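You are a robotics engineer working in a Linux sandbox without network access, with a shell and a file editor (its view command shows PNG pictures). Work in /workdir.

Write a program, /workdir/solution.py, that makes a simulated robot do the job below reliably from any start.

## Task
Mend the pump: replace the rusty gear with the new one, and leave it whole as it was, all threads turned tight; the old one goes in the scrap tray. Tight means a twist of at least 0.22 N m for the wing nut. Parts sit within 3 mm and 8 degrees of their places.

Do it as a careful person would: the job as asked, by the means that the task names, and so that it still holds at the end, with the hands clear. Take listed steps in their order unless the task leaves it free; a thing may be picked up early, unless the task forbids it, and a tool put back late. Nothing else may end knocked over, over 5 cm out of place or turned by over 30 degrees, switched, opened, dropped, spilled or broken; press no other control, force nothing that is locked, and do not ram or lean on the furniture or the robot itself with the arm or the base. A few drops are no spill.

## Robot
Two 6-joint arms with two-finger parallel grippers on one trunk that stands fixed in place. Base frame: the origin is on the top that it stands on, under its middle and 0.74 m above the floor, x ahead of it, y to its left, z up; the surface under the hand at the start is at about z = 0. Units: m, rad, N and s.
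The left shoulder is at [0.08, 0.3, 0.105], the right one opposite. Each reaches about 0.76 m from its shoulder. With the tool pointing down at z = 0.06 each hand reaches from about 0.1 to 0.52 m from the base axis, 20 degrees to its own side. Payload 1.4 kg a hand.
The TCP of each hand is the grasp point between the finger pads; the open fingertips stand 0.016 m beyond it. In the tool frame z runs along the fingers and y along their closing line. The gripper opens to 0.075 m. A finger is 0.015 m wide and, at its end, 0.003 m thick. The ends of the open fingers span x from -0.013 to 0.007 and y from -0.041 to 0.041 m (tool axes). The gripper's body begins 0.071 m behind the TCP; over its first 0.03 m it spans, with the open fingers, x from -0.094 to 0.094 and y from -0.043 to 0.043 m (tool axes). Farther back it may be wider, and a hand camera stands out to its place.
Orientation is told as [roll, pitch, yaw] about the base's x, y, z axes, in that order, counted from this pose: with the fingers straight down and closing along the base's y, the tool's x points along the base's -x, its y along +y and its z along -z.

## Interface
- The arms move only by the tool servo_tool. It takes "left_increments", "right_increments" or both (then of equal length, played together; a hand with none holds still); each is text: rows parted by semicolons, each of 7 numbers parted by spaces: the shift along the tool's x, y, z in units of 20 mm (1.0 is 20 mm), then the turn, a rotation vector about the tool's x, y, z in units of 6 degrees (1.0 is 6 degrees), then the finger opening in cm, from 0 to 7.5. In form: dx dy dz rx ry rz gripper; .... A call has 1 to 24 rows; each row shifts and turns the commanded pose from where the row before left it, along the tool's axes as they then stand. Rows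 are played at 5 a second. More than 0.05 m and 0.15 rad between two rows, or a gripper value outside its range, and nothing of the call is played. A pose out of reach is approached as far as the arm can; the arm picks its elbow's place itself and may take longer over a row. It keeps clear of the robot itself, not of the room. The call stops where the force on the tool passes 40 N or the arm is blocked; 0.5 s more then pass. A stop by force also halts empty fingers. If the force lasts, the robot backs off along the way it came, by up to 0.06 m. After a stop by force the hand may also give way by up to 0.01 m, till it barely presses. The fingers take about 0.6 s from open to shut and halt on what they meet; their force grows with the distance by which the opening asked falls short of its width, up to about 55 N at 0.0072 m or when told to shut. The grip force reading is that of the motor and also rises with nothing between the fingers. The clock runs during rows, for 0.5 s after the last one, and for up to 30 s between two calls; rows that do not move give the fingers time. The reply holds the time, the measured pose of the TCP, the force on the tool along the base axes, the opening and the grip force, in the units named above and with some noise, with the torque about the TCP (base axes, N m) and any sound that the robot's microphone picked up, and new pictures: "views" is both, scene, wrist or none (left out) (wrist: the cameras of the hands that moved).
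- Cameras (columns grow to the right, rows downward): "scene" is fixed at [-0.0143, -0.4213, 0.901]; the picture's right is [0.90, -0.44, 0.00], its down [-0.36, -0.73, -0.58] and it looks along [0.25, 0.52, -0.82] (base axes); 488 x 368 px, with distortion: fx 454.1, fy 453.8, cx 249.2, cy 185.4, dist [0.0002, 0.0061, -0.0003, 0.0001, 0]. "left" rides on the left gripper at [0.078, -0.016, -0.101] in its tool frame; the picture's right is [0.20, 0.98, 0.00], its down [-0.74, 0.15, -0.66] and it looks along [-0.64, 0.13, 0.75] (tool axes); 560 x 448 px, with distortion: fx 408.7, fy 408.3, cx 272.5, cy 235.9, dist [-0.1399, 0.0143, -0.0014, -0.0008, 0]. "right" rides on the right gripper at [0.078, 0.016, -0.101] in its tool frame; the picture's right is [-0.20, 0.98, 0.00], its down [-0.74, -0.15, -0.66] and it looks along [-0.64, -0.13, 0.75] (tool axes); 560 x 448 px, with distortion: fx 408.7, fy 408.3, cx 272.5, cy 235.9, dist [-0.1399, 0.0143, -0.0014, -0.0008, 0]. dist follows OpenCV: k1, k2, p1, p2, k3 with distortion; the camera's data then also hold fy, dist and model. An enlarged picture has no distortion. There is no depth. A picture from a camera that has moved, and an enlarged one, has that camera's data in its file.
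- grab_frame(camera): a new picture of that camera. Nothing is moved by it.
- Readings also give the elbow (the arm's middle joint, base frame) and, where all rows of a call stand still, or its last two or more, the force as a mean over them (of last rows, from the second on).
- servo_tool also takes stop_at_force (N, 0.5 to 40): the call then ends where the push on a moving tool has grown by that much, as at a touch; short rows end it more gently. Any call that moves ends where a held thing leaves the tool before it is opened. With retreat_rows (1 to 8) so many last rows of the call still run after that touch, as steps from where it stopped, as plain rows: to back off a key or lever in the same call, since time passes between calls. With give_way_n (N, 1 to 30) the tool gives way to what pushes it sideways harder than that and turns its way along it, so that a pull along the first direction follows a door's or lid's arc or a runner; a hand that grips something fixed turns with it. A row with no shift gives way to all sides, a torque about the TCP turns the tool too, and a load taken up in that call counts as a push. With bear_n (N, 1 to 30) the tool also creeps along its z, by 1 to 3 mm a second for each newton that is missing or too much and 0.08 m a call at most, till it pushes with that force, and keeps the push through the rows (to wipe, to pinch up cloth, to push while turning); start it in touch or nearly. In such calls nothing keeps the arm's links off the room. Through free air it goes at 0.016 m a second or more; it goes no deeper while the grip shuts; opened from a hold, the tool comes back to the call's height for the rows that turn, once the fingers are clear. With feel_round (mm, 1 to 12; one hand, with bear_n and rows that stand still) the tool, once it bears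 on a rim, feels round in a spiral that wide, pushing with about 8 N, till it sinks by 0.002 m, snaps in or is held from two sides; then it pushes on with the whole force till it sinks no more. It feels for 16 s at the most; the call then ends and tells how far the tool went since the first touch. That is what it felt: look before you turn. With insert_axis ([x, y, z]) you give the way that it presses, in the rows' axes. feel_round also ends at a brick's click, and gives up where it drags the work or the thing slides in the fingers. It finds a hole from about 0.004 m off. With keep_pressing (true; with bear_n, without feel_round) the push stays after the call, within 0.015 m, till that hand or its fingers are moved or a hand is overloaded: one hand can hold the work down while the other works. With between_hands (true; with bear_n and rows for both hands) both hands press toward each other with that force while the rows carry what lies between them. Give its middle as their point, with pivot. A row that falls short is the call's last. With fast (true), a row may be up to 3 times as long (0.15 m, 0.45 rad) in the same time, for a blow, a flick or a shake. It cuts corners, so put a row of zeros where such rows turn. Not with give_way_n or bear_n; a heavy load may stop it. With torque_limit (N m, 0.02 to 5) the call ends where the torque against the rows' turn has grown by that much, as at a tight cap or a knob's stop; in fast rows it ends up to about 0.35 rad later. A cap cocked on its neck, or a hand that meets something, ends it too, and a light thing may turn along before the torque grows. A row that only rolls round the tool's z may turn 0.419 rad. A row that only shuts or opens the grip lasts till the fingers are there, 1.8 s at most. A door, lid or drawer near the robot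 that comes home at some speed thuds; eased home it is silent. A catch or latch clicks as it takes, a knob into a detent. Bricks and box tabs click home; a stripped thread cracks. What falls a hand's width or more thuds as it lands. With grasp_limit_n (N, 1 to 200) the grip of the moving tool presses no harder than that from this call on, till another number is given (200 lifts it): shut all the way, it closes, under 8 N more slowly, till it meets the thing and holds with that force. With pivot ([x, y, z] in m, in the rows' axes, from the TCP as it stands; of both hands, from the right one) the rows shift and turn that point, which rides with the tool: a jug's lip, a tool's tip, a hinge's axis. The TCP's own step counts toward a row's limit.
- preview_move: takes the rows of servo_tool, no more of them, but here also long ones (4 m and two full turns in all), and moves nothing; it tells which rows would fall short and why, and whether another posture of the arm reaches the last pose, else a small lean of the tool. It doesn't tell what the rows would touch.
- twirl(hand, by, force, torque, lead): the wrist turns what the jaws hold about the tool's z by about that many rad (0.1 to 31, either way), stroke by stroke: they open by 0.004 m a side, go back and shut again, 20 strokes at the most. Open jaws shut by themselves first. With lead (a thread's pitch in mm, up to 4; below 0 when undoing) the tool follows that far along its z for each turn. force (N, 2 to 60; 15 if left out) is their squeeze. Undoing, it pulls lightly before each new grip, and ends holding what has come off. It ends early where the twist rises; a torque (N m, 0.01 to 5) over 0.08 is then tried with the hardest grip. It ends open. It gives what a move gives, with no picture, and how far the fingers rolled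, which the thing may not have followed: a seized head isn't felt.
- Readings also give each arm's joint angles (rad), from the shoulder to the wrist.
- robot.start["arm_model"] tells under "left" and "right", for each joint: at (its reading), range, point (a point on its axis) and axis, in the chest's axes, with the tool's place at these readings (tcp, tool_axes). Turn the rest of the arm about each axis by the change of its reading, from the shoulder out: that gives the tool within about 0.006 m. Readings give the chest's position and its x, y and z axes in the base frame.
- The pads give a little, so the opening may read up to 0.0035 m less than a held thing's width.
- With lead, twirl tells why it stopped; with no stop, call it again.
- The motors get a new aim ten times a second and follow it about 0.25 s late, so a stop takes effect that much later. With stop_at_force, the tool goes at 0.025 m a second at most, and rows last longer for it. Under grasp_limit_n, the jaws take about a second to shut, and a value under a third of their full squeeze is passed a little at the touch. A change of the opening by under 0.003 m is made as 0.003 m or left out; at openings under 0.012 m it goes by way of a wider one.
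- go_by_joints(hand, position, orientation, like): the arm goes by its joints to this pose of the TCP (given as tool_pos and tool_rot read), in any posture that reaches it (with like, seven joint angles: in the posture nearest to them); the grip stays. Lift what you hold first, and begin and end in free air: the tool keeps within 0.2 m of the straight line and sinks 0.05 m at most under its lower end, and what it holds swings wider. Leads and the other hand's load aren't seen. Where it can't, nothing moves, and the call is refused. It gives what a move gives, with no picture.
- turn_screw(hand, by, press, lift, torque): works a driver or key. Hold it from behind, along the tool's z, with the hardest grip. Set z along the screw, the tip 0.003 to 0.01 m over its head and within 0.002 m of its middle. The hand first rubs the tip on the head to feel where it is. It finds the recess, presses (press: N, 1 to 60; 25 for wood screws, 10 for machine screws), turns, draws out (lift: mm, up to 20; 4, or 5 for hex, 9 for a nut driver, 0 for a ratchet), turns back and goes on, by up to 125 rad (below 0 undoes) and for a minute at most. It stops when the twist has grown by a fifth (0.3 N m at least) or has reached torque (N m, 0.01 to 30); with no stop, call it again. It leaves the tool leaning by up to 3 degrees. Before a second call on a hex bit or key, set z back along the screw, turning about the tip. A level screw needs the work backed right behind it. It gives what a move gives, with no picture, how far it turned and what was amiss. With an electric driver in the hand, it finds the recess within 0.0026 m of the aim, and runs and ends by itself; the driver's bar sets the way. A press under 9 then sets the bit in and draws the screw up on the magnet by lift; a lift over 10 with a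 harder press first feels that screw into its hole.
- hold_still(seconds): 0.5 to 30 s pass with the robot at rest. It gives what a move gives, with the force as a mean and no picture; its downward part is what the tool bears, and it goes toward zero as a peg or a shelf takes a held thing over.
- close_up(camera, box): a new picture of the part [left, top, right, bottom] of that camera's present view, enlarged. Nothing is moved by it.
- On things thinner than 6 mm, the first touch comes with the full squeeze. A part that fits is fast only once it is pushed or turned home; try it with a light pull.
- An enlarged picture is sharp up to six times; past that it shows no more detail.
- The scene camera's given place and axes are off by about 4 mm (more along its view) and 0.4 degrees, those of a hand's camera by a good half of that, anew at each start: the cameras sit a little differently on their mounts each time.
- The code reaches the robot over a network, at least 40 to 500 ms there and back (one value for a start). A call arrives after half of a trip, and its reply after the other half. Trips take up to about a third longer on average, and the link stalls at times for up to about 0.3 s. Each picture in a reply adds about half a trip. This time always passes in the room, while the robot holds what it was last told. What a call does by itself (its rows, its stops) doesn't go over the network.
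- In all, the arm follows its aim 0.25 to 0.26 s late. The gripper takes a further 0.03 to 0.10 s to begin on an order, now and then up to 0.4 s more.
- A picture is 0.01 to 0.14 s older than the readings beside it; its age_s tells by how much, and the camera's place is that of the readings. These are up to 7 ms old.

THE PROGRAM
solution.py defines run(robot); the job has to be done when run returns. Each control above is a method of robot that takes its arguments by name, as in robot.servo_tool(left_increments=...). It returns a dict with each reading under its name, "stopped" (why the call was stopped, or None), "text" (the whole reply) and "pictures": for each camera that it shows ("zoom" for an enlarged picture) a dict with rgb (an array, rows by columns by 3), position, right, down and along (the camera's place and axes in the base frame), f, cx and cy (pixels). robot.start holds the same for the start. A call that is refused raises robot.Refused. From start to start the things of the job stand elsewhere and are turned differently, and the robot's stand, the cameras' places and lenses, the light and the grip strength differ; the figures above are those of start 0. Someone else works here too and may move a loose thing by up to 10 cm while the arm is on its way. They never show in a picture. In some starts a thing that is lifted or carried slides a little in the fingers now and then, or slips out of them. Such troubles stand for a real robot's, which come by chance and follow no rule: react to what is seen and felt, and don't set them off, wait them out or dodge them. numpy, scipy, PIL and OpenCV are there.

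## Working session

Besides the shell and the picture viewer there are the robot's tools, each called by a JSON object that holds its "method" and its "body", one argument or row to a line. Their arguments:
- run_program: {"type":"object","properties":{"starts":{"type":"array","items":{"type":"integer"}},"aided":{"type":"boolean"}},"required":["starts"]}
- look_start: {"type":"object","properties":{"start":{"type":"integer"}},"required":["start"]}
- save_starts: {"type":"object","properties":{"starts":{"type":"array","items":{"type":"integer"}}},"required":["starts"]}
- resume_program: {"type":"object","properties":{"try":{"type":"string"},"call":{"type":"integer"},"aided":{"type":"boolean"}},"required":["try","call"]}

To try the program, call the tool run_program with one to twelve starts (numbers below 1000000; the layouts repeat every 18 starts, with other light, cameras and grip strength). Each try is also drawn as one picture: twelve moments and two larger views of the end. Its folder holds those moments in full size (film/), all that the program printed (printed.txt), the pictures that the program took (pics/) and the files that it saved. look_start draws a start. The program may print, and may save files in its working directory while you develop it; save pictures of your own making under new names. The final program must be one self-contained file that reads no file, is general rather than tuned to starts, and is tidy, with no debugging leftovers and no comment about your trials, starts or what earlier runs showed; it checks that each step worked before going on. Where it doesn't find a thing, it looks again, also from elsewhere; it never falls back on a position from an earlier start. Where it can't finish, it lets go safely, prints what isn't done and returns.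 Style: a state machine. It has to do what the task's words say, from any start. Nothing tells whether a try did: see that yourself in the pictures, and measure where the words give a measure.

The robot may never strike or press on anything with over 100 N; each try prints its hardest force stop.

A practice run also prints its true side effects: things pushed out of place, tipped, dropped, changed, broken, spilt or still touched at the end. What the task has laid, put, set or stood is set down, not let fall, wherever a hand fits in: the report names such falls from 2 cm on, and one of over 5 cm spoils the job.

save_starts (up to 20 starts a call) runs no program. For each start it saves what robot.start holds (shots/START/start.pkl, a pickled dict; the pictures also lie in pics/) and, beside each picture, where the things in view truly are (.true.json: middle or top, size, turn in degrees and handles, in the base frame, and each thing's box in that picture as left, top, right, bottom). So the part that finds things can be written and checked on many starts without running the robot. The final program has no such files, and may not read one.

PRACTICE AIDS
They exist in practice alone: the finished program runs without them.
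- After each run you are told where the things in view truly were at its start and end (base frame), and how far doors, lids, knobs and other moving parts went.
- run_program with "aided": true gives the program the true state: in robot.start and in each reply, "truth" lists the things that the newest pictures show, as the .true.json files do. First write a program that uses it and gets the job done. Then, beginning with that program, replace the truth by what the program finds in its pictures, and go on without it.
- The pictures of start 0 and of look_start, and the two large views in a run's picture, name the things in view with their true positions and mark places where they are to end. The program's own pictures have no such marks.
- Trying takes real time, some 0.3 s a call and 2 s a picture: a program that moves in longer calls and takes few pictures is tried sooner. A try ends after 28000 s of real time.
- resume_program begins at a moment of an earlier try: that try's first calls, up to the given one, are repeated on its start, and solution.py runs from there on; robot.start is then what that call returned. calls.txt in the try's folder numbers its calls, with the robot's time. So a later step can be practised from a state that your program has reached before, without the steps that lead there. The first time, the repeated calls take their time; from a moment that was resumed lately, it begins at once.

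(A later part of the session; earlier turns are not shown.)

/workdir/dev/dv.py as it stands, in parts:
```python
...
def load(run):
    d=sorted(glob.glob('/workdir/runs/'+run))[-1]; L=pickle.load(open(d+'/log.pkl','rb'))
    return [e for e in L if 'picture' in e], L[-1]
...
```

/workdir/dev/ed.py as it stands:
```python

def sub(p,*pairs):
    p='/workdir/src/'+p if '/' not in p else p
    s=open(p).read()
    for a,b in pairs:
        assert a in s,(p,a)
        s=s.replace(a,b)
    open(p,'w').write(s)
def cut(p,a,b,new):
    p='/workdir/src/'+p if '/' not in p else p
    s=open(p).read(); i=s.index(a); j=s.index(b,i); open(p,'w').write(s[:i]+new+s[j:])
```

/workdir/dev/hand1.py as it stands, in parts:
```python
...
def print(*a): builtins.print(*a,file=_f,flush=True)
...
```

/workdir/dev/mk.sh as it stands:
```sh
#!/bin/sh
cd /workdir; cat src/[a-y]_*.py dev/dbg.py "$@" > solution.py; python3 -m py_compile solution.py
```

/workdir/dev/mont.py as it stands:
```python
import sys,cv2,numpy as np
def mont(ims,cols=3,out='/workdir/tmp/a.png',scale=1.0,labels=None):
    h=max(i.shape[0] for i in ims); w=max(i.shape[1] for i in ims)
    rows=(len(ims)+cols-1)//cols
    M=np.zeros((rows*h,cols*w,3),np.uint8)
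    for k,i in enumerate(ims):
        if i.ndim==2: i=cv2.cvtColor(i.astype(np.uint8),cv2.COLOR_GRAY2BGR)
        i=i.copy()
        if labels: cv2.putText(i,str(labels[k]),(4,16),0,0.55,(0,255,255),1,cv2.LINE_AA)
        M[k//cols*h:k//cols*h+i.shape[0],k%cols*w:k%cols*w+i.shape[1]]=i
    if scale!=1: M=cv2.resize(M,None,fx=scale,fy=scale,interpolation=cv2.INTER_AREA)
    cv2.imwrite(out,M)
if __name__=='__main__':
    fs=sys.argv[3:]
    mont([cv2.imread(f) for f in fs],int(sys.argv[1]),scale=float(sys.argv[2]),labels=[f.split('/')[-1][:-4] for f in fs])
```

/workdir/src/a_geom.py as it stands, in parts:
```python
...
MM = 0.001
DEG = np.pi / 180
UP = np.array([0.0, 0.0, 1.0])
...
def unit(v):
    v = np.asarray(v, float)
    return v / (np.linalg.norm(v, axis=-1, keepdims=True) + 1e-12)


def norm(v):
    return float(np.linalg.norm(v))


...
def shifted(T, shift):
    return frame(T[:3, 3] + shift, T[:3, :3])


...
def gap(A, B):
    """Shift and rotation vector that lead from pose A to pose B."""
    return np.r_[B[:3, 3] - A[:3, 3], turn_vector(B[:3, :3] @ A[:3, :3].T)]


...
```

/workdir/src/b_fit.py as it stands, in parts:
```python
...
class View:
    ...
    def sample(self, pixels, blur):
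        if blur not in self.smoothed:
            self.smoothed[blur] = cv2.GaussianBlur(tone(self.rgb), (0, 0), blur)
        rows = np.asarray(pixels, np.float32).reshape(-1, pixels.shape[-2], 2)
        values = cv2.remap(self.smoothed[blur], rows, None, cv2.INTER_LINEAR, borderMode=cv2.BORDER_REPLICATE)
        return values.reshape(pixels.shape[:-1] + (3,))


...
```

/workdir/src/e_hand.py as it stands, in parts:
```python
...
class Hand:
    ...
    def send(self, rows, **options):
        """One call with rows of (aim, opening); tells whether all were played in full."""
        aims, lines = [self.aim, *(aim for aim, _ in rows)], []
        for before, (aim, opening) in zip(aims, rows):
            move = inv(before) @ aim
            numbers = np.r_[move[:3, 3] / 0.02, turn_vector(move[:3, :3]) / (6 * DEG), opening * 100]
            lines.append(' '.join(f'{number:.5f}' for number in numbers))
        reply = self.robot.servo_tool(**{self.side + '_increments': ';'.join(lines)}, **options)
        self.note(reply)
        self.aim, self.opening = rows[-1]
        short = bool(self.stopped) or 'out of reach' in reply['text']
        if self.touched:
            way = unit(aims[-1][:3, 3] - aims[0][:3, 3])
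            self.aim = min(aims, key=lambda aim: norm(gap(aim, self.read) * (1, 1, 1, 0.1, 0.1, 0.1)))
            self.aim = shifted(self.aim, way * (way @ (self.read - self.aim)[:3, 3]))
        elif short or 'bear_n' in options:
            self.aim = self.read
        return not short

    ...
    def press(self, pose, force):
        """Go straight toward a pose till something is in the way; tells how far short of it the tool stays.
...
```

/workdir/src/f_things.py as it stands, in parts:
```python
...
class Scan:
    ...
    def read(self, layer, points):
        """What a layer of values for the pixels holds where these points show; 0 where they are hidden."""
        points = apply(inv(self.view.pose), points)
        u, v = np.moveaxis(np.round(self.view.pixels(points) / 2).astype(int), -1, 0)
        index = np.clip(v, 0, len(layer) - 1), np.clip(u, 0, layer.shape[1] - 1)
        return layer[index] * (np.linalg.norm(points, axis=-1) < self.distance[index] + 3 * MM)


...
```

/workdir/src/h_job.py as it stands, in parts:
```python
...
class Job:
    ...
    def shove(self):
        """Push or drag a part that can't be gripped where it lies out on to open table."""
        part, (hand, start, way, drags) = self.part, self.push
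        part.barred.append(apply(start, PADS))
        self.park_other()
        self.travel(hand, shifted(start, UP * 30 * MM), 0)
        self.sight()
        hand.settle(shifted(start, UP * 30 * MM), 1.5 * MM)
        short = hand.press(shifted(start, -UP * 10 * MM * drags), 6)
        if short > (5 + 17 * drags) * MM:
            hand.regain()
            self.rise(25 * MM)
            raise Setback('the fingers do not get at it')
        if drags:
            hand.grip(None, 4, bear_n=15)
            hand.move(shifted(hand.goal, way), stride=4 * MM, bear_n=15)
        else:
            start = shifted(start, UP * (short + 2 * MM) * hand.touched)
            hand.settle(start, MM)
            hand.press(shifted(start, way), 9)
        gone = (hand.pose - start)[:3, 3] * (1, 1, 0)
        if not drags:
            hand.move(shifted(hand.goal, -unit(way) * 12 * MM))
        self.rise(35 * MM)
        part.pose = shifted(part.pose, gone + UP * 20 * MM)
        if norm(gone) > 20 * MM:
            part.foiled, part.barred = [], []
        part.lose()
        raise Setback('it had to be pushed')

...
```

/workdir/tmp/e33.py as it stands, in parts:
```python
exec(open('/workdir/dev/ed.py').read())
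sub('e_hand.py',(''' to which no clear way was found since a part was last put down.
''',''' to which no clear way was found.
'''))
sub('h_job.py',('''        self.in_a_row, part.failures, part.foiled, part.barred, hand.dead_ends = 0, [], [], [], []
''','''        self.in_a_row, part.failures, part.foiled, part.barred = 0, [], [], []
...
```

```bash
cd /workdir; cat dev/res.py; sed -n 70,140p dev/dbg.py; grep -n "WEIGH\|^CHOOSE\|seek" runs/031_start315/log.txt | sed -n 1,200p | tail -60 | head -40; grep -n "#39[0-9]\|#40[0-9]" runs/031_start315/log.txt | cut -c1-120
```

```text
def run(robot):
    builtins.CLASSES=globals()
    j=pickle.load(gzip.open(DUMP)); JOB[0]=j; j.robot=Spy(robot)
    for h in j.hands: h.robot=j.robot
    Job.survey=Job.recover
    for p in j.bench.parts: p.__dict__.setdefault("barred",[])
    try: j.run()
    except Exception:
        log(traceback.format_exc()); builtins.print(traceback.format_exc()[-600:])
    finally:
        if LOG: LOG[-1].pop('raw',None)
        LOG.append(dict(free=np.packbits(j.bench.free),first=j.robot.first)); save()
    def seek(s,*a,**k):
        QUIET[0]=1; t=time.process_time(); p=_seek(s,*a,**k); QUIET[0]=0; log('    seek',s.name,None if p is None else show(p)+' T%.0f'%(tilt_of(p)/DEG),'%.1fs'%(time.process_time()-t)); return p
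    return seek
Thing.seek=wrapseek(Thing.seek); Part.seek=wrapseek(Part.seek)
_rih=Job.regard_in_hand
def rih(s):
    g=s.move.grip; _rih(s); log('    inhand',fs(max(LAST[-5 if s.part.spins else -3:-2],key=lambda f:f.score)),fs(max(LAST[-2:],key=lambda f:f.score)),mmd(gap(inv(g),inv(s.move.grip))),truth_of(s.part)); LOG[-1]['fits'].append((s.part.name,s.part.pose))
Job.regard_in_hand=rih
class Dumper(pickle.Pickler):
    def reducer_override(s,o):
        n=type(o).__name__
        if isinstance(o,Spy): return (int,())
        if n in('Job','Hand','Chain','Bench','Thing','Part','Hold','Move','Prism','Relief','View','Fit'):
            return (eval,('object.__new__(__import__("builtins").CLASSES["%s"])'%n,),{k:(None if k=='picture' else v) for k,v in o.__dict__.items() if k!='silhouettes'})
        return NotImplemented
import gzip
NDUMP=[0]
def dump(j):
    NDUMP[0]+=1
    if NDUMP[0]<30:
        with gzip.open('job%d.pkl.gz'%NCALL[0],'wb',1) as f: Dumper(f).dump(j)
def traced(name):
    f=getattr(Job,name)
    def g(s,*a):
        s.state=name; name=='weigh' and dump(s); log(name.upper(),s.part.name if s.part else '',s.move.place if s.move else '',truth_of(s.part),*a); return f(s,*a)
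    setattr(Job,name,g)
for _n in 'survey choose search shove approach take unscrew lift carry set_down insert start_thread tighten release recover abandon finish report weigh'.split(): traced(_n)
def run(robot):
    j=Job.__new__(Job); JOB[0]=j; j.state='init'
    try:
        j.__init__(Spy(robot)); j.run()
    except Exception:
        log(traceback.format_exc()); builtins.print(traceback.format_exc()[-600:])
    finally:
        if LOG: LOG[-1].pop('raw',None)
        if hasattr(j,'bench'): LOG.append(dict(free=np.packbits(j.bench.free),first=j.robot.first))
        save(); log('cpu',time.process_time())
220:CHOOSE washer table 
251:CHOOSE cover table 
280:CHOOSE wear plate table 
312:CHOOSE rusty gear tray 
350:CHOOSE new gear pump 
390:CHOOSE wear plate pump 
433:CHOOSE cover pump 
468:CHOOSE washer pump 
506:CHOOSE washer pump 
547:CHOOSE wing nut pump 
604:CHOOSE wing nut tight 
610:WEIGH wing nut pump  the wing nut is not where it was
614:CHOOSE wing nut pump 
622:    seek wing nut [84.4 -26.0 0.0] y97.5 t0.0 T0 2.5s
623:CHOOSE wing nut pump 
624:WEIGH wing nut   no hand can move it
626:CHOOSE wing nut  
630:    seek wing nut None 6.5s
637:    seek wing nut [84.0 -25.6 1.9] y97.3 t0.0 T0 3.1s
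638:CHOOSE wing nut  
639:WEIGH wing nut   no hand can move it
641:CHOOSE wing nut  
642:WEIGH wing nut   no hand can move it
644:CHOOSE wing nut  
648:    seek wing nut None 4.9s
655:    seek wing nut [84.4 -25.9 0.0] y97.3 t0.0 T0 9.0s
656:CHOOSE wing nut  
657:WEIGH wing nut   no hand can move it
659:CHOOSE wing nut  
660:WEIGH wing nut   no hand can move it
662:CHOOSE wing nut  
666:    seek wing nut None 4.6s
673:    seek wing nut [84.5 -26.0 0.0] y97.3 t0.0 T0 8.8s
674:CHOOSE wing nut  
675:WEIGH wing nut   no hand can move it
677:CHOOSE wing nut  
678:WEIGH wing nut   no hand can move it
680:CHOOSE wing nut  
684:    seek wing nut None 4.7s
691:    seek wing nut None 10.9s
594: #390 l t894 n4 [230.9 187.4 110.1] y18.7 t1.4 lag[-3.8 -1.3 -0.7] F[-3.1 1.3 -7.2] Tz0.29 w14.7/9  
595: #391 l t895 n4 [231.1 187.7 110.2] y16.3 t1.4 lag[-3.7 -1.0 -0.6] F[-5.7 0.1 -7.4] Tz0.29 w14.7/9  
596: #392 l t896 n4 [231.2 187.8 110.2] y13.5 t1.5 lag[-3.5 -0.8 -0.6] F[-6.2 0.2 -12.1] Tz0.37 w14.7/9  
597: #393 l t898 n4 [230.9 187.6 110.1] y10.5 t1.4 lag[-3.9 -1.1 -0.6] F[-5.1 1.8 -8.4] Tz0.46 w14.7/9  
598: #394 l t899 n4 [230.8 187.8 110.1] y7.7 t1.4 lag[-3.9 -0.9 -0.7] F[-5.1 2.9 -7.9] Tz0.43 w14.7/9  
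600: #395 l t900 n2 [234.0 188.1 111.6] y5.3 t0.3 lag[-0.7 -0.6 0.9] F[-0.2 0.6 -1.5] Tz0.03 w47.7/48  
601: #396 l t902 n4 [235.7 188.3 138.9] y4.8 t0.0 lag[1.0 -0.4 -0.1] F[0.4 0.1 -1.6] Tz0.01 w47.7/48  
606: #397 l t908 n24 [145.8 62.5 102.8] y-90.8 t0.9 lag[3.7 -1.0 1.7] F[0.2 1.7 0.6] Tz-0.02 w47.7/48  
608: #398 l t910 n4 [145.9 36.2 50.1] y-90.5 t0.3 lag[3.5 -1.5 2.2] F[0.0 0.5 0.9] Tz-0.03 w47.7/48  
612: #399 l t912 n2 [145.9 36.3 50.0] y-90.5 t0.3 lag[3.5 -1.4 2.1] F[0.4 0.1 0.0] Tz-0.04 w47.7/48  
613: #400 l t913 n4 [145.8 35.7 71.7] y-90.7 t0.3 lag[3.4 -2.0 -1.2] F[0.7 -0.2 -2.0] Tz-0.03 w47.7/48  
616: #401 l t916 n9 [128.4 79.9 179.0] y-72.0 t3.9 lag[-0.1 -1.9 1.9] F[0.3 -2.4 0.8] Tz-0.03 w0.0/0  
618: #402 l t921 n15 [108.7 53.5 181.4] y-11.4 t3.2 lag[2.6 0.7 1.7] F[-0.5 2.9 -1.6] Tz0.01 w0.0/0  
620: #404 l t929 n27 [167.7 68.8 180.1] y-131.4 t3.0 lag[3.5 -2.0 0.5] F[-0.9 1.7 -1.0] Tz-0.01 w0.0/0  
628: #405 l t955 n16 [77.2 117.3 176.7] y-85.1 t3.9 lag[3.3 -2.2 -0.9] F[-1.1 1.9 -2.1] Tz-0.04 w0.0/0  
631: #406 l t966 n15 [129.0 78.8 178.8] y-71.8 t3.0 lag[-0.3 -0.3 0.4] F[-0.8 1.2 -2.2] Tz-0.06 w0.0/0  
633: #407 l t971 n15 [107.4 50.8 180.8] y-11.9 t3.2 lag[1.6 -2.0 1.1] F[0.2 3.4 -1.3] Tz0.03 w0.0/0  
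635: #409 l t979 n27 [167.4 68.0 180.9] y-131.5 t3.0 lag[3.4 -2.7 1.2] F[0.7 -1.9 0.6] Tz0.03 w0.0/0  
```

```bash
cd /workdir; echo "DUMP='/workdir/runs/031_start315/job404.pkl.gz'" > tmp/dump.py; ./dev/mk.sh tmp/dump.py dev/res.py
```

```text
(no output)
```

{"method": "resume_program", "body": {
  "try": "031_start315",
  "call": 404
}}

```text
start 315: the program ran to its end; ended at 1478 s after 188 calls; force stops 0; side effects: none; picture: runs/032_start315/film.png
truly, at the start (base frame, m): drive gear middle [0.24, 0.135, 0.058], turned -90.0 degrees; new gear middle [0.348, 0.054, 0.033], turned 14.0 degrees; wear plate middle [0.24, 0.12, 0.059], turned -90.0 degrees; pump cover middle [0.24, 0.12, 0.077], turned -90.0 degrees; thick washer middle [0.24, 0.182, 0.089], turned -90.0 degrees; thick washer middle [0.24, 0.058, 0.089], turned -90.0 degrees; wing nut middle [0.24, 0.182, 0.104], turned -90.0 degrees; wing nut middle [0.24, 0.058, 0.104], turned -90.0 degrees; scrap top [0.295, -0.116, 0.004], turned -78.0 degrees; pump leaflet middle [0.499, 0.2, 0.133], turned -86.0 degrees; scrap tray middle [0.295, -0.116, 0.018], turned -78.0 degrees; gear block middle [0.16, -0.145, 0.013], turned -90.0 degrees; wiper roll middle [0.54, 0.62, 0.095], turned -90.0 degrees
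truly, at the end (base frame, m): drive gear middle [0.24, 0.135, 0.058], turned -90.0 degrees; wear plate middle [0.24, 0.12, 0.059], turned -90.0 degrees; pump cover middle [0.24, 0.12, 0.077], turned -90.0 degrees; thick washer middle [0.241, 0.182, 0.089], turned -92.0 degrees; thick washer middle [0.239, 0.058, 0.089], turned 141.0 degrees; wing nut middle [0.24, 0.182, 0.104], turned 30.0 degrees; wing nut middle [0.24, 0.058, 0.104], turned -20.0 degrees; rusty gear middle [0.292, -0.095, 0.037], turned -42.0 degrees; scrap top [0.295, -0.116, 0.004], turned -78.0 degrees; gear block middle [0.16, -0.145, 0.013], turned -90.0 degrees; scrap tray middle [0.295, -0.116, 0.018], turned -78.0 degrees; pump leaflet middle [0.499, 0.2, 0.133], turned -86.0 degrees; wiper roll middle [0.54, 0.62, 0.095], turned -90.0 degrees
wing nut: it had to be pushed
wing nut: no hand can move it
wing nut: no hand can move it
wing nut: no hand can move it
wing nut: no hand can move it
wing nut: it had to be pushed
wing nut: it had to be pushed
wing nut: it had to be pushed
wing nut: the fingers missed it
The pump is mended, and the rusty gear is in the scrap tray.
```

```bash
cd /workdir; cut -c1-170 runs/032_start315/log.txt | sed -n 1,190p
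```

```text
RECOVER wing nut  
CHOOSE wing nut  
SHOVE wing nut  
 #2 l t940 n30 [202.0 392.0 177.9] y39.2 t6.8 lag[-2.3 0.3 0.5] F[0.4 -0.2 1.7] Tz-0.05 w0.0/0  
 #4 r t948 n33 [99.1 0.2 42.7] y90.3 t21.4 lag[1.5 -2.7 -4.1] F[-0.1 -0.7 0.9] Tz0.02 w0.0/0  
    sight True 0.56/141 [3.2 -1.3 0.9 -0.3 -0.3 -0.3]
 #5 r t949 n1 [98.0 3.1 45.0] y90.2 t22.0 lag[0.6 0.1 -1.7] F[-0.1 -2.4 -0.7] Tz0.00 w0.0/0  
 #6 r t949 n1 [96.9 3.0 45.8] y90.0 t22.3 lag[-0.5 0.1 -0.9] F[-1.0 -0.8 -0.2] Tz0.00 w0.0/0  
 #7 r t953 n13 [96.5 3.7 18.3] y89.9 t22.4 lag[-0.8 0.7 1.6] F[0.4 0.4 0.3] Tz-0.01 w0.0/0 {'stop': 6.0} 
 #8 r t953 n1 [96.8 3.3 16.6] y89.9 t22.3 lag[-0.7 0.3 -0.1] F[0.8 1.3 3.9] Tz0.02 w0.0/0  
 #9 r t956 n37 [94.8 1.2 17.2] y89.8 t21.9 lag[-1.5 2.1 0.4] F[-0.7 -3.3 -0.4] Tz-0.01 w0.0/0 {'stop': 9.0} @11 force
 #10 r t959 n35 [94.3 -0.8 17.2] y89.6 t22.9 lag[-1.3 2.2 0.4] F[-1.0 -1.2 1.1] Tz0.00 w0.0/0 {'stop': 13.0} @12 force
 #11 r t963 n34 [94.1 -2.2 17.2] y89.8 t25.4 lag[-1.1 2.3 0.4] F[-1.1 -1.3 1.6] Tz-0.01 w0.0/0 {'stop': 13.0} @13 force
 #12 r t963 n1 [96.4 5.2 20.4] y89.7 t25.2 lag[-1.8 -2.0 3.6] F[-0.6 -2.4 -1.4] Tz0.00 w0.0/0  
 #13 r t967 n15 [93.3 -3.0 52.5] y89.9 t25.1 lag[-4.8 -10.2 0.6] F[1.1 0.3 -2.0] Tz0.01 w0.0/0 {'stop': 10.0} 
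WEIGH wing nut   it had to be pushed
RECOVER wing nut  
CHOOSE wing nut  
SEARCH wing nut  
 #14 r t974 n15 [70.4 -168.6 179.5] y85.8 t16.5 lag[0.6 1.2 0.0] F[-0.1 0.1 -0.2] Tz-0.02 w0.0/0  
    sight True 0.64/599 [-2.0 0.5 1.6 0.0 -0.0 0.2]
    seek wing nut [84.9 -22.1 -2.0] y97.1 t0.0 T0 4.2s
CHOOSE wing nut  
WEIGH wing nut   no hand can move it
RECOVER wing nut  
CHOOSE wing nut  
WEIGH wing nut   no hand can move it
RECOVER wing nut  
CHOOSE wing nut  
SEARCH wing nut  
 #15 r t1004 n17 [81.2 -67.7 178.3] y85.1 t4.3 lag[0.3 0.3 1.3] F[1.5 1.1 1.0] Tz0.00 w0.0/0  
    sight True 0.66/611 [0.1 -0.7 -0.2 -0.2 -0.0 -0.3]
    seek wing nut [81.9 -34.8 22.8] y106.0 t48.3 T132 2.7s
CHOOSE wing nut  
WEIGH wing nut   no hand can move it
RECOVER wing nut  
CHOOSE wing nut  
WEIGH wing nut   no hand can move it
RECOVER wing nut  
CHOOSE wing nut  
SEARCH wing nut  
 #16 r t1030 n6 [77.9 -80.8 178.4] y85.4 t4.0 lag[-0.2 -0.0 1.2] F[1.3 1.9 0.3] Tz0.02 w0.0/0  
    sight True 0.66/605 [-0.1 0.0 -0.0 0.0 -0.0 -0.0]
    seek wing nut None 3.4s
 #17 r t1041 n20 [71.7 -171.3 181.0] y85.6 t16.6 lag[1.3 2.1 1.3] F[0.9 0.9 1.6] Tz0.04 w0.0/0  
    sight True 0.64/607 [-0.5 -0.1 0.5 0.0 -0.0 0.1]
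    seek wing nut [84.2 -24.6 0.0] y97.3 t0.0 T0 6.9s
CHOOSE wing nut  
SHOVE wing nut  
 #18 r t1056 n21 [197.4 -385.6 182.4] y-29.0 t8.0 lag[0.3 -0.9 2.1] F[-1.1 1.2 -1.1] Tz0.00 w0.0/0  
 #20 l t1065 n40 [84.1 -52.4 47.4] y-89.4 t21.5 lag[2.1 1.1 0.7] F[-0.5 1.6 0.0] Tz0.00 w0.0/0  
    sight False 0.00/0 [0.0 0.0 0.0 0.0 0.0 0.0]
 #21 l t1066 n1 [82.4 -54.0 46.9] y-89.7 t22.2 lag[0.5 -0.5 0.2] F[0.2 2.7 -0.2] Tz0.05 w0.0/0  
 #22 l t1070 n12 [81.9 -54.0 19.4] y-89.7 t22.4 lag[-0.0 -0.5 -0.4] F[0.4 -0.1 1.1] Tz-0.01 w0.0/0 {'stop': 6.0} @12 force
 #23 l t1071 n2 [81.1 -54.3 18.8] y-89.8 t22.4 lag[-0.8 -0.8 2.1] F[1.6 -0.4 6.0] Tz-0.01 w0.0/0 {'stop': 10.0} 
 #24 l t1071 n1 [81.2 -54.1 18.4] y-89.7 t22.6 lag[-0.7 -0.6 1.7] F[2.0 2.2 6.3] Tz0.05 w0.0/0  
 #25 l t1072 n1 [81.5 -53.9 17.8] y-89.8 t22.3 lag[-0.4 -0.5 1.2] F[4.3 -5.1 12.5] Tz-0.02 w0.0/0  
 #26 l t1073 n1 [81.5 -54.0 17.9] y-89.9 t22.3 lag[-0.4 -0.5 1.2] F[1.7 1.8 10.4] Tz0.03 w0.0/0  
 #27 l t1075 n37 [81.2 -53.7 19.3] y-89.3 t22.9 lag[-0.3 1.5 2.6] F[-0.6 3.1 -0.2] Tz0.01 w0.0/0 {'stop': 9.0} @6 force
 #28 l t1078 n37 [84.4 -45.7 19.5] y-88.4 t25.2 lag[0.7 1.3 2.8] F[-1.6 2.9 -0.3] Tz0.00 w0.0/0 {'stop': 13.0} @13 force
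 #29 l t1084 n34 [93.1 -21.5 18.6] y-87.2 t29.9 lag[2.9 1.0 1.9] F[-0.8 1.9 0.2] Tz0.03 w0.0/0 {'stop': 13.0} @24 force
 #30 l t1084 n1 [91.9 -30.3 20.3] y-87.6 t29.5 lag[4.7 3.7 3.7] F[-0.7 3.3 0.4] Tz-0.01 w0.0/0  
 #31 l t1088 n15 [94.0 -21.9 53.7] y-87.1 t29.3 lag[6.9 12.1 2.2] F[-0.2 1.5 -1.6] Tz0.01 w0.0/0 {'stop': 10.0} 
WEIGH wing nut   it had to be pushed
RECOVER wing nut  
CHOOSE wing nut  
SEARCH wing nut  
 #32 l t1093 n16 [89.7 54.5 177.5] y-83.7 t4.1 lag[-0.1 1.2 0.3] F[0.8 3.0 -1.7] Tz0.00 w0.0/0  
    sight True 0.64/607 [-0.1 0.9 -1.2 0.7 0.1 0.0]
    seek wing nut [80.3 3.5 0.0] y120.6 t0.0 T0 4.7s
CHOOSE wing nut  
SHOVE wing nut  
 #33 l t1108 n18 [88.0 -25.0 48.5] y-90.0 t21.3 lag[2.2 -0.9 0.9] F[-1.2 0.7 1.0] Tz0.00 w0.0/0  
    sight False 0.00/0 [0.0 0.0 0.0 0.0 0.0 0.0]
 #34 l t1108 n1 [85.5 -22.5 46.2] y-90.0 t22.0 lag[-0.2 1.1 -0.5] F[0.9 -2.4 0.5] Tz0.00 w0.0/0  
 #35 l t1111 n12 [85.3 -21.1 18.5] y-90.0 t22.0 lag[-0.4 2.5 1.8] F[-1.2 -0.7 1.2] Tz0.02 w0.0/0 {'stop': 6.0} 
 #36 l t1112 n1 [84.4 -22.3 17.8] y-90.1 t22.2 lag[-1.3 1.3 1.1] F[-1.8 3.6 3.5] Tz0.00 w0.0/0  
 #37 l t1113 n1 [84.5 -22.7 17.9] y-89.9 t22.6 lag[-1.3 0.8 1.1] F[1.2 0.5 4.5] Tz0.04 w0.0/0  
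 #38 l t1114 n1 [84.1 -22.7 17.8] y-90.1 t22.5 lag[-1.7 0.8 1.0] F[2.3 -3.0 6.0] Tz-0.01 w0.0/0  
 #39 l t1117 n37 [83.6 -19.4 18.7] y-88.9 t24.2 lag[-2.1 -3.4 2.0] F[-0.5 3.0 0.5] Tz-0.01 w0.0/0 {'stop': 9.0} @15 force
 #40 l t1121 n33 [84.4 -15.6 19.0] y-88.4 t27.4 lag[-1.3 -3.2 2.4] F[-0.9 3.1 0.1] Tz-0.01 w0.0/0 {'stop': 13.0} @15 force
 #41 l t1125 n32 [84.3 -11.1 18.7] y-88.0 t32.9 lag[-1.4 -2.9 2.0] F[-1.1 3.0 -0.2] Tz-0.01 w0.0/0 {'stop': 13.0} @17 force
 #42 l t1126 n1 [85.2 -20.5 21.8] y-88.4 t32.4 lag[-0.5 -0.2 5.2] F[-0.3 0.6 -1.1] Tz0.03 w0.0/0  
 #43 l t1130 n15 [86.2 -8.5 53.7] y-87.9 t32.2 lag[0.4 11.7 2.1] F[0.6 -0.2 -1.0] Tz0.00 w0.0/0 {'stop': 10.0} 
WEIGH wing nut   it had to be pushed
RECOVER wing nut  
CHOOSE wing nut  
SEARCH wing nut  
 #44 l t1137 n17 [69.6 170.1 174.3] y-86.9 t8.0 lag[1.1 -1.6 0.8] F[0.2 -1.0 0.9] Tz-0.01 w0.0/0  
    sight True 0.66/630 [-0.4 0.7 -0.6 0.6 0.1 -0.2]
    seek wing nut [76.3 12.5 0.0] y-40.9 t0.0 T0 5.5s
CHOOSE wing nut  
SHOVE wing nut  
 #45 l t1150 n17 [69.1 -0.6 48.9] y-60.4 t22.0 lag[-0.3 2.0 1.7] F[-0.8 2.1 0.1] Tz-0.02 w0.0/0  
    sight False 0.09/27 [0.0 0.0 0.0 0.0 0.0 0.0]
 #46 l t1151 n1 [69.5 -3.3 46.7] y-60.0 t22.0 lag[0.4 -1.1 0.0] F[0.0 3.0 -0.4] Tz-0.01 w0.0/0  
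 #47 l t1154 n12 [70.2 -3.6 17.4] y-59.6 t21.8 lag[1.1 -1.4 0.7] F[0.2 0.2 2.4] Tz0.00 w0.0/0 {'stop': 6.0} 
 #48 l t1155 n1 [69.4 -3.1 17.3] y-59.6 t22.6 lag[0.3 -1.0 0.6] F[0.0 1.3 3.5] Tz0.01 w0.0/0  
 #49 l t1156 n1 [68.8 -3.5 17.4] y-59.8 t22.4 lag[-0.4 -1.4 0.7] F[-0.2 2.5 3.6] Tz0.05 w0.0/0  
 #50 l t1156 n1 [68.8 -3.3 17.4] y-59.9 t22.3 lag[-0.3 -1.1 0.7] F[3.9 -2.1 6.3] Tz-0.01 w0.0/0  
 #51 l t1160 n37 [75.8 20.4 17.5] y-59.8 t24.0 lag[1.1 1.4 0.8] F[-0.6 1.6 -0.1] Tz-0.01 w0.0/0 {'stop': 9.0} @17 force
 #53 l t1167 n28 [91.3 82.1 15.7] y-59.2 t25.2 lag[-1.1 -2.7 -1.0] F[-0.3 -2.9 3.3] Tz0.01 w0.0/0 {'stop': 13.0} 
 #54 l t1168 n1 [89.2 80.0 15.7] y-59.9 t23.8 lag[-0.1 6.8 -1.0] F[2.1 4.6 6.4] Tz-0.06 w0.0/0  
 #55 l t1172 n15 [89.6 79.1 48.5] y-60.1 t23.8 lag[0.2 5.9 -3.1] F[-0.3 0.8 -1.6] Tz-0.04 w0.0/0 {'stop': 10.0} 
WEIGH wing nut   it had to be pushed
RECOVER wing nut  
CHOOSE wing nut  
SEARCH wing nut  
 #56 l t1175 n15 [89.2 143.9 175.8] y-79.5 t5.2 lag[-0.2 -0.7 -0.5] F[0.2 0.6 -0.9] Tz-0.06 w0.0/0  
    sight True 0.66/601 [-0.5 0.2 -0.9 0.5 0.2 -0.3]
 #57 l t1178 n10 [63.1 124.1 179.2] y-19.3 t6.0 lag[-1.1 0.5 0.8] F[-0.2 1.5 -1.0] Tz-0.10 w0.0/0  
    sight True 0.65/657 [0.3 0.5 -0.1 0.2 0.1 0.1]
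 #58 l t1183 n19 [121.1 133.2 179.7] y-138.9 t5.2 lag[-0.5 1.4 1.0] F[0.4 0.3 0.8] Tz-0.01 w0.0/0  
    sight True 0.51/522 [-0.8 0.3 -1.1 0.4 -0.1 -0.1]
    seek wing nut [101.3 85.6 0.0] y129.7 t0.0 T0 2.1s
CHOOSE wing nut  
APPROACH wing nut pump 
 #59 l t1191 n21 [85.8 106.1 105.6] y-50.3 t0.3 lag[-0.9 2.4 2.3] F[0.1 0.0 0.7] Tz0.01 w48.3/48  
    spot wing nut 0.68/169 [-0.3 -1.6 0.0 -0.0 -0.0 -0.4]
 #60 l t1193 n6 [99.5 86.5 49.6] y-50.3 t5.8 lag[-0.9 1.6 1.1] F[0.2 -1.1 0.3] Tz0.02 w48.3/48  
    spot wing nut 0.70/137 [0.2 -0.8 0.0 0.0 0.0 0.7]
TAKE wing nut pump 
 #61 l t1194 n1 [101.2 84.3 47.7] y-50.0 t6.3 lag[0.7 0.3 -0.7] F[0.3 -1.0 0.9] Tz0.04 w48.3/48  
 #62 l t1197 n13 [101.2 83.2 18.6] y-50.1 t6.3 lag[0.6 -0.8 0.2] F[0.2 0.0 1.7] Tz-0.02 w48.3/48 {'stop': 8.0} 
    spot wing nut 0.67/121 [-1.8 -0.1 0.0 -0.0 -0.0 0.6]
 #64 l t1198 n1 [99.8 84.8 17.6] y-49.8 t6.2 lag[1.0 0.9 -0.8] F[1.4 -2.1 2.5] Tz0.00 w48.3/48  
 #65 l t1199 n1 [100.2 84.7 17.6] y-49.7 t5.9 lag[1.5 0.8 -0.8] F[-0.5 1.2 0.5] Tz-0.01 w48.3/48  
 #66 l t1200 n1 [98.2 82.8 19.1] y-49.4 t6.0 lag[-0.5 -1.2 0.8] F[0.7 2.2 -1.1] Tz-0.01 w48.3/48  
 #67 l t1201 n2 [98.3 82.6 19.1] y-49.2 t6.0 lag[-0.4 -1.3 0.8] F[0.5 -0.4 1.0] Tz-0.01 w15.0/9  
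LIFT wing nut pump 
 #68 l t1203 n7 [97.1 82.5 43.6] y-49.2 t5.9 lag[-2.1 -0.8 -0.6] F[1.3 1.2 -1.1] Tz-0.05 w15.0/9  
    inhand 0.70/78 0.70/78 [-0.7 0.2 -0.7 0.1 -0.1 0.3] 
CARRY wing nut pump 
 #69 l t1208 n22 [231.1 63.0 131.3] y36.9 t5.7 lag[-3.5 -0.9 1.0] F[1.1 -0.9 1.1] Tz-0.04 w15.0/9  
INSERT wing nut pump 
    sight True 0.56/521 [0.0 0.6 -0.0 0.0 -0.1 0.2]
    inhand 0.68/79 0.67/81 [0.2 0.0 -0.1 0.0 -0.4 0.3] 
 #70 l t1210 n1 [236.8 64.3 127.4] y37.5 t5.7 lag[2.1 0.3 0.1] F[1.4 -2.0 1.0] Tz0.03 w15.0/9  
 #71 l t1210 n1 [235.4 64.1 126.8] y36.9 t5.6 lag[0.6 0.1 -0.5] F[-0.7 1.7 -0.7] Tz0.00 w15.0/9  
 #72 l t1211 n1 [235.0 63.9 126.9] y36.9 t5.6 lag[0.2 -0.1 -0.4] F[-0.5 1.8 -1.1] Tz0.04 w15.0/9  
    sight True 0.57/512 [0.2 0.3 0.1 0.0 -0.2 0.1]
    inhand 0.69/78 0.69/77 [-0.1 0.0 -0.0 0.0 0.1 0.1] 
 #74 l t1213 n1 [234.4 64.3 128.0] y36.9 t5.7 lag[-0.3 0.4 0.7] F[-1.5 2.9 -1.9] Tz0.01 w15.0/9  
 #75 l t1214 n1 [234.5 64.0 127.2] y36.8 t5.7 lag[-0.1 0.1 -0.1] F[-1.2 1.5 -0.9] Tz-0.02 w15.0/9  
START_THREAD wing nut pump 
 #76 l t1215 n6 [235.2 64.1 117.8] y37.1 t5.6 lag[0.5 0.3 -0.6] F[-2.1 1.0 -1.0] Tz0.00 w14.7/9 {'stop': 4.0} @6 force
 #77 l t1217 n2 [235.0 63.9 117.7] y37.0 t5.6 lag[0.3 0.1 -0.6] F[-1.9 2.9 -1.2] Tz-0.01 w14.7/9 {'stop': 8.0} @2 force
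 #78 l t1234 n2 [232.6 63.5 113.6] y37.3 t6.9 lag[-1.3 -2.4 -0.7] F[3.0 -1.6 8.1] Tz0.02 w14.7/9 {'bear': 10, 'feel': 5}  the left tool went since the first touch: [-0.00
 #79 l t1239 n24 [234.8 64.9 110.3] y-144.0 t6.2 lag[-0.8 -0.2 1.4] F[0.8 -2.3 11.3] Tz0.04 w14.7/9  
 #80 l t1240 n1 [234.7 65.2 110.5] y-144.0 t6.2 lag[-1.0 0.1 0.2] F[-0.9 3.1 4.1] Tz0.07 w14.7/9  
 #81 l t1241 n4 [235.5 65.0 111.1] y-144.0 t5.9 lag[-0.2 -0.1 -0.6] F[0.2 0.3 -0.2] Tz0.00 w14.7/9 {'stop': 4.0} @2 force
 #82 l t1242 n4 [235.6 65.0 111.2] y-143.9 t5.9 lag[-0.1 -0.1 -0.6] F[0.3 -0.7 0.5] Tz0.00 w14.7/9 {'stop': 8.0} @3 force
 #83 l t1243 n1 [235.4 65.0 111.0] y-144.0 t5.9 lag[-0.3 -0.1 0.7] F[1.5 -2.6 5.1] Tz0.05 w14.7/9  
RELEASE wing nut pump 
 #84 l t1244 n1 [235.4 65.0 111.0] y-144.0 t5.9 lag[-0.3 -0.1 0.0] F[1.9 -1.3 3.6] Tz0.02 w14.7/9  
 #85 l t1245 n2 [235.1 65.1 110.6] y-144.0 t5.9 lag[-0.6 0.0 -0.4] F[-0.9 1.0 -0.4] Tz0.01 w47.7/48  
 #86 l t1246 n5 [235.7 65.0 146.4] y-144.0 t6.1 lag[-0.0 -0.0 -1.8] F[-1.3 0.8 -2.4] Tz0.01 w47.7/48  
    sight True 0.61/381 [0.6 -0.8 -0.1 0.3 0.2 0.2]
    onpump wing nut 0.62/132 [0.4 -0.2 7.0 -0.0 0.1 116.2]
CHOOSE wing nut pump 
APPROACH wing nut tight 
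 #88 l t1257 n36 [203.1 390.4 179.8] y38.1 t5.8 lag[-1.5 -1.1 2.4] F[-0.8 -0.3 -0.1] Tz-0.03 w0.0/0  
 #90 r t1264 n28 [235.6 60.9 150.9] y26.3 t7.3 lag[1.0 -2.5 3.1] F[-1.2 -1.4 -0.3] Tz0.02 w48.0/48  
    sight True 0.60/505 [0.2 0.8 0.2 0.2 -0.1 0.1]
    onpump wing nut 0.68/166 [-0.1 0.1 6.9 -0.0 0.0 115.2]
TAKE wing nut tight 
 #91 r t1265 n1 [235.9 63.5 148.4] y25.3 t7.1 lag[1.4 0.1 0.7] F[-2.9 -4.4 -2.6] Tz0.04 w48.0/48  
 #92 r t1268 n12 [236.0 65.1 120.1] y25.2 t2.0 lag[1.0 0.8 2.3] F[0.4 1.0 2.1] Tz-0.02 w48.0/48 {'stop': 8.0} 
 #93 r t1269 n1 [234.8 63.8 115.8] y25.2 t1.6 lag[-0.2 -0.5 -2.1] F[2.9 4.4 1.3] Tz-0.01 w48.0/48  
 #94 r t1270 n1 [236.2 64.7 118.6] y25.4 t2.1 lag[1.2 0.4 0.7] F[2.4 3.9 1.4] Tz0.00 w48.0/48  
 #95 r t1271 n1 [234.4 63.7 117.3] y25.4 t1.9 lag[-0.6 -0.6 -0.6] F[0.5 0.7 0.0] Tz0.04 w48.0/48  
    sight True 0.59/533 [1.3 0.0 -0.7 0.1 -0.1 -0.2]
    onpump wing nut 0.66/130 [-0.0 0.0 6.8 0.0 -0.0 115.8]
 #97 r t1272 n1 [235.5 65.3 119.2] y26.1 t2.4 lag[0.7 1.0 1.3] F[-1.2 -3.2 -1.2] Tz-0.05 w48.0/48  
 #98 r t1273 n1 [235.2 64.8 118.7] y26.0 t2.1 lag[0.2 0.5 0.8] F[-0.8 -1.2 -0.7] Tz-0.03 w48.0/48  
 #99 r t1274 n1 [234.6 63.5 116.6] y26.0 t1.7 lag[-0.3 -0.8 -1.3] F[1.2 1.6 0.3] Tz-0.02 w48.0/48  
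 #100 r t1275 n2 [235.0 63.5 116.4] y25.9 t1.7 lag[0.1 -0.8 -1.6] F[-0.2 0.1 -0.2] Tz0.04 w14.7/9  
TIGHTEN wing nut tight 
 #101 r t1277 n4 [235.0 63.8 116.0] y-25.2 t0.4 lag[0.1 -0.8 -1.8] F[2.4 3.9 3.9] Tz0.08 w14.7/9 {'fast': True, 'torq': 0.25} 
 #102 r t1280 n11 [234.3 62.9 115.6] y154.3 t0.6 lag[-0.6 -1.7 -2.2] F[1.3 5.6 2.0] Tz-0.05 w47.7/48 {'fast': True} 
    sight True 0.53/571 [2.3 1.0 -1.1 0.2 -0.2 -0.2]
 #103 r t1281 n1 [235.3 65.0 119.5] y154.3 t0.5 lag[0.3 0.4 1.7] F[-0.9 -3.9 -2.4] Tz0.00 w47.7/48  
 #104 r t1282 n1 [235.3 64.8 118.6] y154.3 t0.2 lag[0.2 0.2 0.8] F[-0.3 -1.6 0.4] Tz-0.01 w47.7/48  
 #105 r t1283 n2 [235.3 64.6 117.4] y154.3 t0.1 lag[0.3 0.0 -0.4] F[-0.1 1.4 2.0] Tz0.00 w14.7/9 {'fast': True} 
 #106 r t1286 n11 [235.5 63.8 116.6] y-24.8 t0.0 lag[1.0 -0.5 -1.0] F[-1.0 -0.8 2.3] Tz0.06 w14.7/9 {'fast': True, 'torq': 0.25} 
 #107 r t1290 n14 [235.0 64.2 115.2] y154.3 t0.6 lag[-0.1 -0.4 -2.0] F[1.4 3.9 1.6] Tz-0.01 w14.7/9 {'fast': True} 
 #108 r t1293 n11 [234.1 64.5 113.7] y-24.9 t0.7 lag[-1.0 -0.1 -2.7] F[-2.0 -3.3 -2.0] Tz0.04 w14.7/9 {'fast': True, 'torq': 0.25} 
 #109 r t1298 n14 [234.2 64.5 114.4] y154.2 t0.5 lag[-0.9 -0.1 -2.1] F[2.5 3.3 1.1] Tz-0.05 w14.7/9 {'fast': True} 
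 #110 r t1300 n11 [235.3 64.0 113.3] y-24.9 t0.8 lag[0.2 -0.7 -2.5] F[2.7 4.1 0.3] Tz0.05 w14.7/9 {'fast': True, 'torq': 0.25} 
 #111 r t1305 n14 [234.1 64.6 113.7] y154.4 t0.6 lag[-1.0 -0.0 -2.1] F[1.6 3.4 0.8] Tz0.00 w14.7/9 {'fast': True} 
```

```bash
cd /workdir; export OMP_NUM_THREADS=1; python3 - <<'EOF'
exec(open('/workdir/dev/dv.py').read())
import random
fs=glob.glob('/workdir/runs/03[01]_*/job*.gz'); random.seed(1); out=[]
builtins.CLASSES=globals()
for f in random.sample(fs,min(40,len(fs))):
    j=pickle.load(gzip.open(f)); h=j.hand
    if h: out.append((round(norm(h.trim[3:])/DEG,1),round(norm(gap(h.aim,h.read)[3:])/DEG,1)))
print(sorted(out))
EOF
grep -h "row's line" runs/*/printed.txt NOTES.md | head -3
```

```text
[(0.0, 0.4), (0.0, 0.5), (0.2, 0.0), (0.3, 0.2), (0.3, 0.2), (0.4, 0.8), (0.5, 0.0), (0.5, 0.0), (0.5, 0.3), (0.5, 0.4), (0.5, 0.4), (0.5, 0.9), (0.5, 1.1), (0.5, 1.1), (0.6, 0.0), (0.6, 0.0), (0.6, 0.0), (0.6, 0.0), (0.6, 0.3), (0.6, 0.6), (0.6, 0.6), (0.6, 0.7), (0.6, 0.7), (0.6, 0.7), (0.6, 0.7), (0.6, 0.8), (0.6, 0.8), (0.6, 0.8), (0.6, 0.8), (0.6, 0.8), (0.7, 0.0), (0.7, 0.3), (0.7, 0.4), (0.7, 0.8), (0.7, 6.3), (0.9, 0.7), (1.1, 0.0), (1.2, 0.0), (1.2, 7.3), (1.3, 0.0)]
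```

```bash
cd /workdir; export OMP_NUM_THREADS=1; cp src_bak9/e_hand.py src/e_hand.py; python3 - <<'EOF'
exec(open('/workdir/dev/ed.py').read())
sub('e_hand.py',
("""        if self.touched:
            way = unit(aims[-1][:3, 3] - aims[0][:3, 3])
            self.aim = min(aims, key=lambda aim: norm(gap(aim, self.read) * (1, 1, 1, 0.1, 0.1, 0.1)))
            self.aim = shifted(self.aim, way * (way @ (self.read - self.aim)[:3, 3]))
""","""        nearest = min(aims, key=lambda aim: norm(gap(aim, self.read) * (1, 1, 1, 0.1, 0.1, 0.1)))
        if self.touched and norm(gap(nearest, self.read)[3:]) < 3 * DEG:
            way = unit(aims[-1][:3, 3] - aims[0][:3, 3])
            self.aim = shifted(nearest, way * (way @ (self.read - nearest)[:3, 3]))
"""))
sub('h_job.py',
("""        short = hand.press(shifted(start, -UP * 10 * MM * drags), 6)
        if short > (5 + 17 * drags) * MM:
""","""        short = hand.press(shifted(start, -UP * 10 * MM), 6)
        if short > (15 + 7 * drags) * MM:
"""),
("""            start = shifted(start, UP * (short + 2 * MM) * hand.touched)
""","""            start = shifted(start, UP * max(short - 5.5 * MM, 0))
"""))
EOF
./dev/mk.sh tmp/dump.py dev/res.py
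```

```text
(no output)
```

{"method": "resume_program", "body": {
  "try": "031_start315",
  "call": 404
}}

```text
start 315: the program ran to its end; ended at 1370 s after 150 calls; force stops 0; side effects: none; picture: runs/033_start315/film.png
truly, at the start (base frame, m): drive gear middle [0.24, 0.135, 0.058], turned -90.0 degrees; new gear middle [0.348, 0.054, 0.033], turned 14.0 degrees; wear plate middle [0.24, 0.12, 0.059], turned -90.0 degrees; pump cover middle [0.24, 0.12, 0.077], turned -90.0 degrees; thick washer middle [0.24, 0.182, 0.089], turned -90.0 degrees; thick washer middle [0.24, 0.058, 0.089], turned -90.0 degrees; wing nut middle [0.24, 0.182, 0.104], turned -90.0 degrees; wing nut middle [0.24, 0.058, 0.104], turned -90.0 degrees; scrap top [0.295, -0.116, 0.004], turned -78.0 degrees; pump leaflet middle [0.499, 0.2, 0.133], turned -86.0 degrees; scrap tray middle [0.295, -0.116, 0.018], turned -78.0 degrees; gear block middle [0.16, -0.145, 0.013], turned -90.0 degrees; wiper roll middle [0.54, 0.62, 0.095], turned -90.0 degrees
truly, at the end (base frame, m): drive gear middle [0.24, 0.135, 0.058], turned -90.0 degrees; wear plate middle [0.24, 0.12, 0.059], turned -90.0 degrees; pump cover middle [0.24, 0.12, 0.077], turned -90.0 degrees; thick washer middle [0.241, 0.182, 0.089], turned -92.0 degrees; thick washer middle [0.24, 0.059, 0.089], turned 157.0 degrees; wing nut middle [0.24, 0.182, 0.104], turned 30.0 degrees; wing nut middle [0.24, 0.058, 0.104], turned -66.0 degrees; rusty gear middle [0.292, -0.095, 0.037], turned -42.0 degrees; scrap top [0.295, -0.116, 0.004], turned -78.0 degrees; gear block middle [0.16, -0.145, 0.013], turned -90.0 degrees; scrap tray middle [0.295, -0.116, 0.018], turned -78.0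 degrees; pump leaflet middle [0.499, 0.2, 0.133], turned -86.0 degrees; wiper roll middle [0.54, 0.62, 0.095], turned -90.0 degrees
wing nut: it had to be pushed
wing nut: it had to be pushed
wing nut: it had to be pushed
wing nut: it had to be pushed
wing nut: the fingers missed it
wing nut: the hand has no clear way
The pump is mended, and the rusty gear is in the scrap tray.
```

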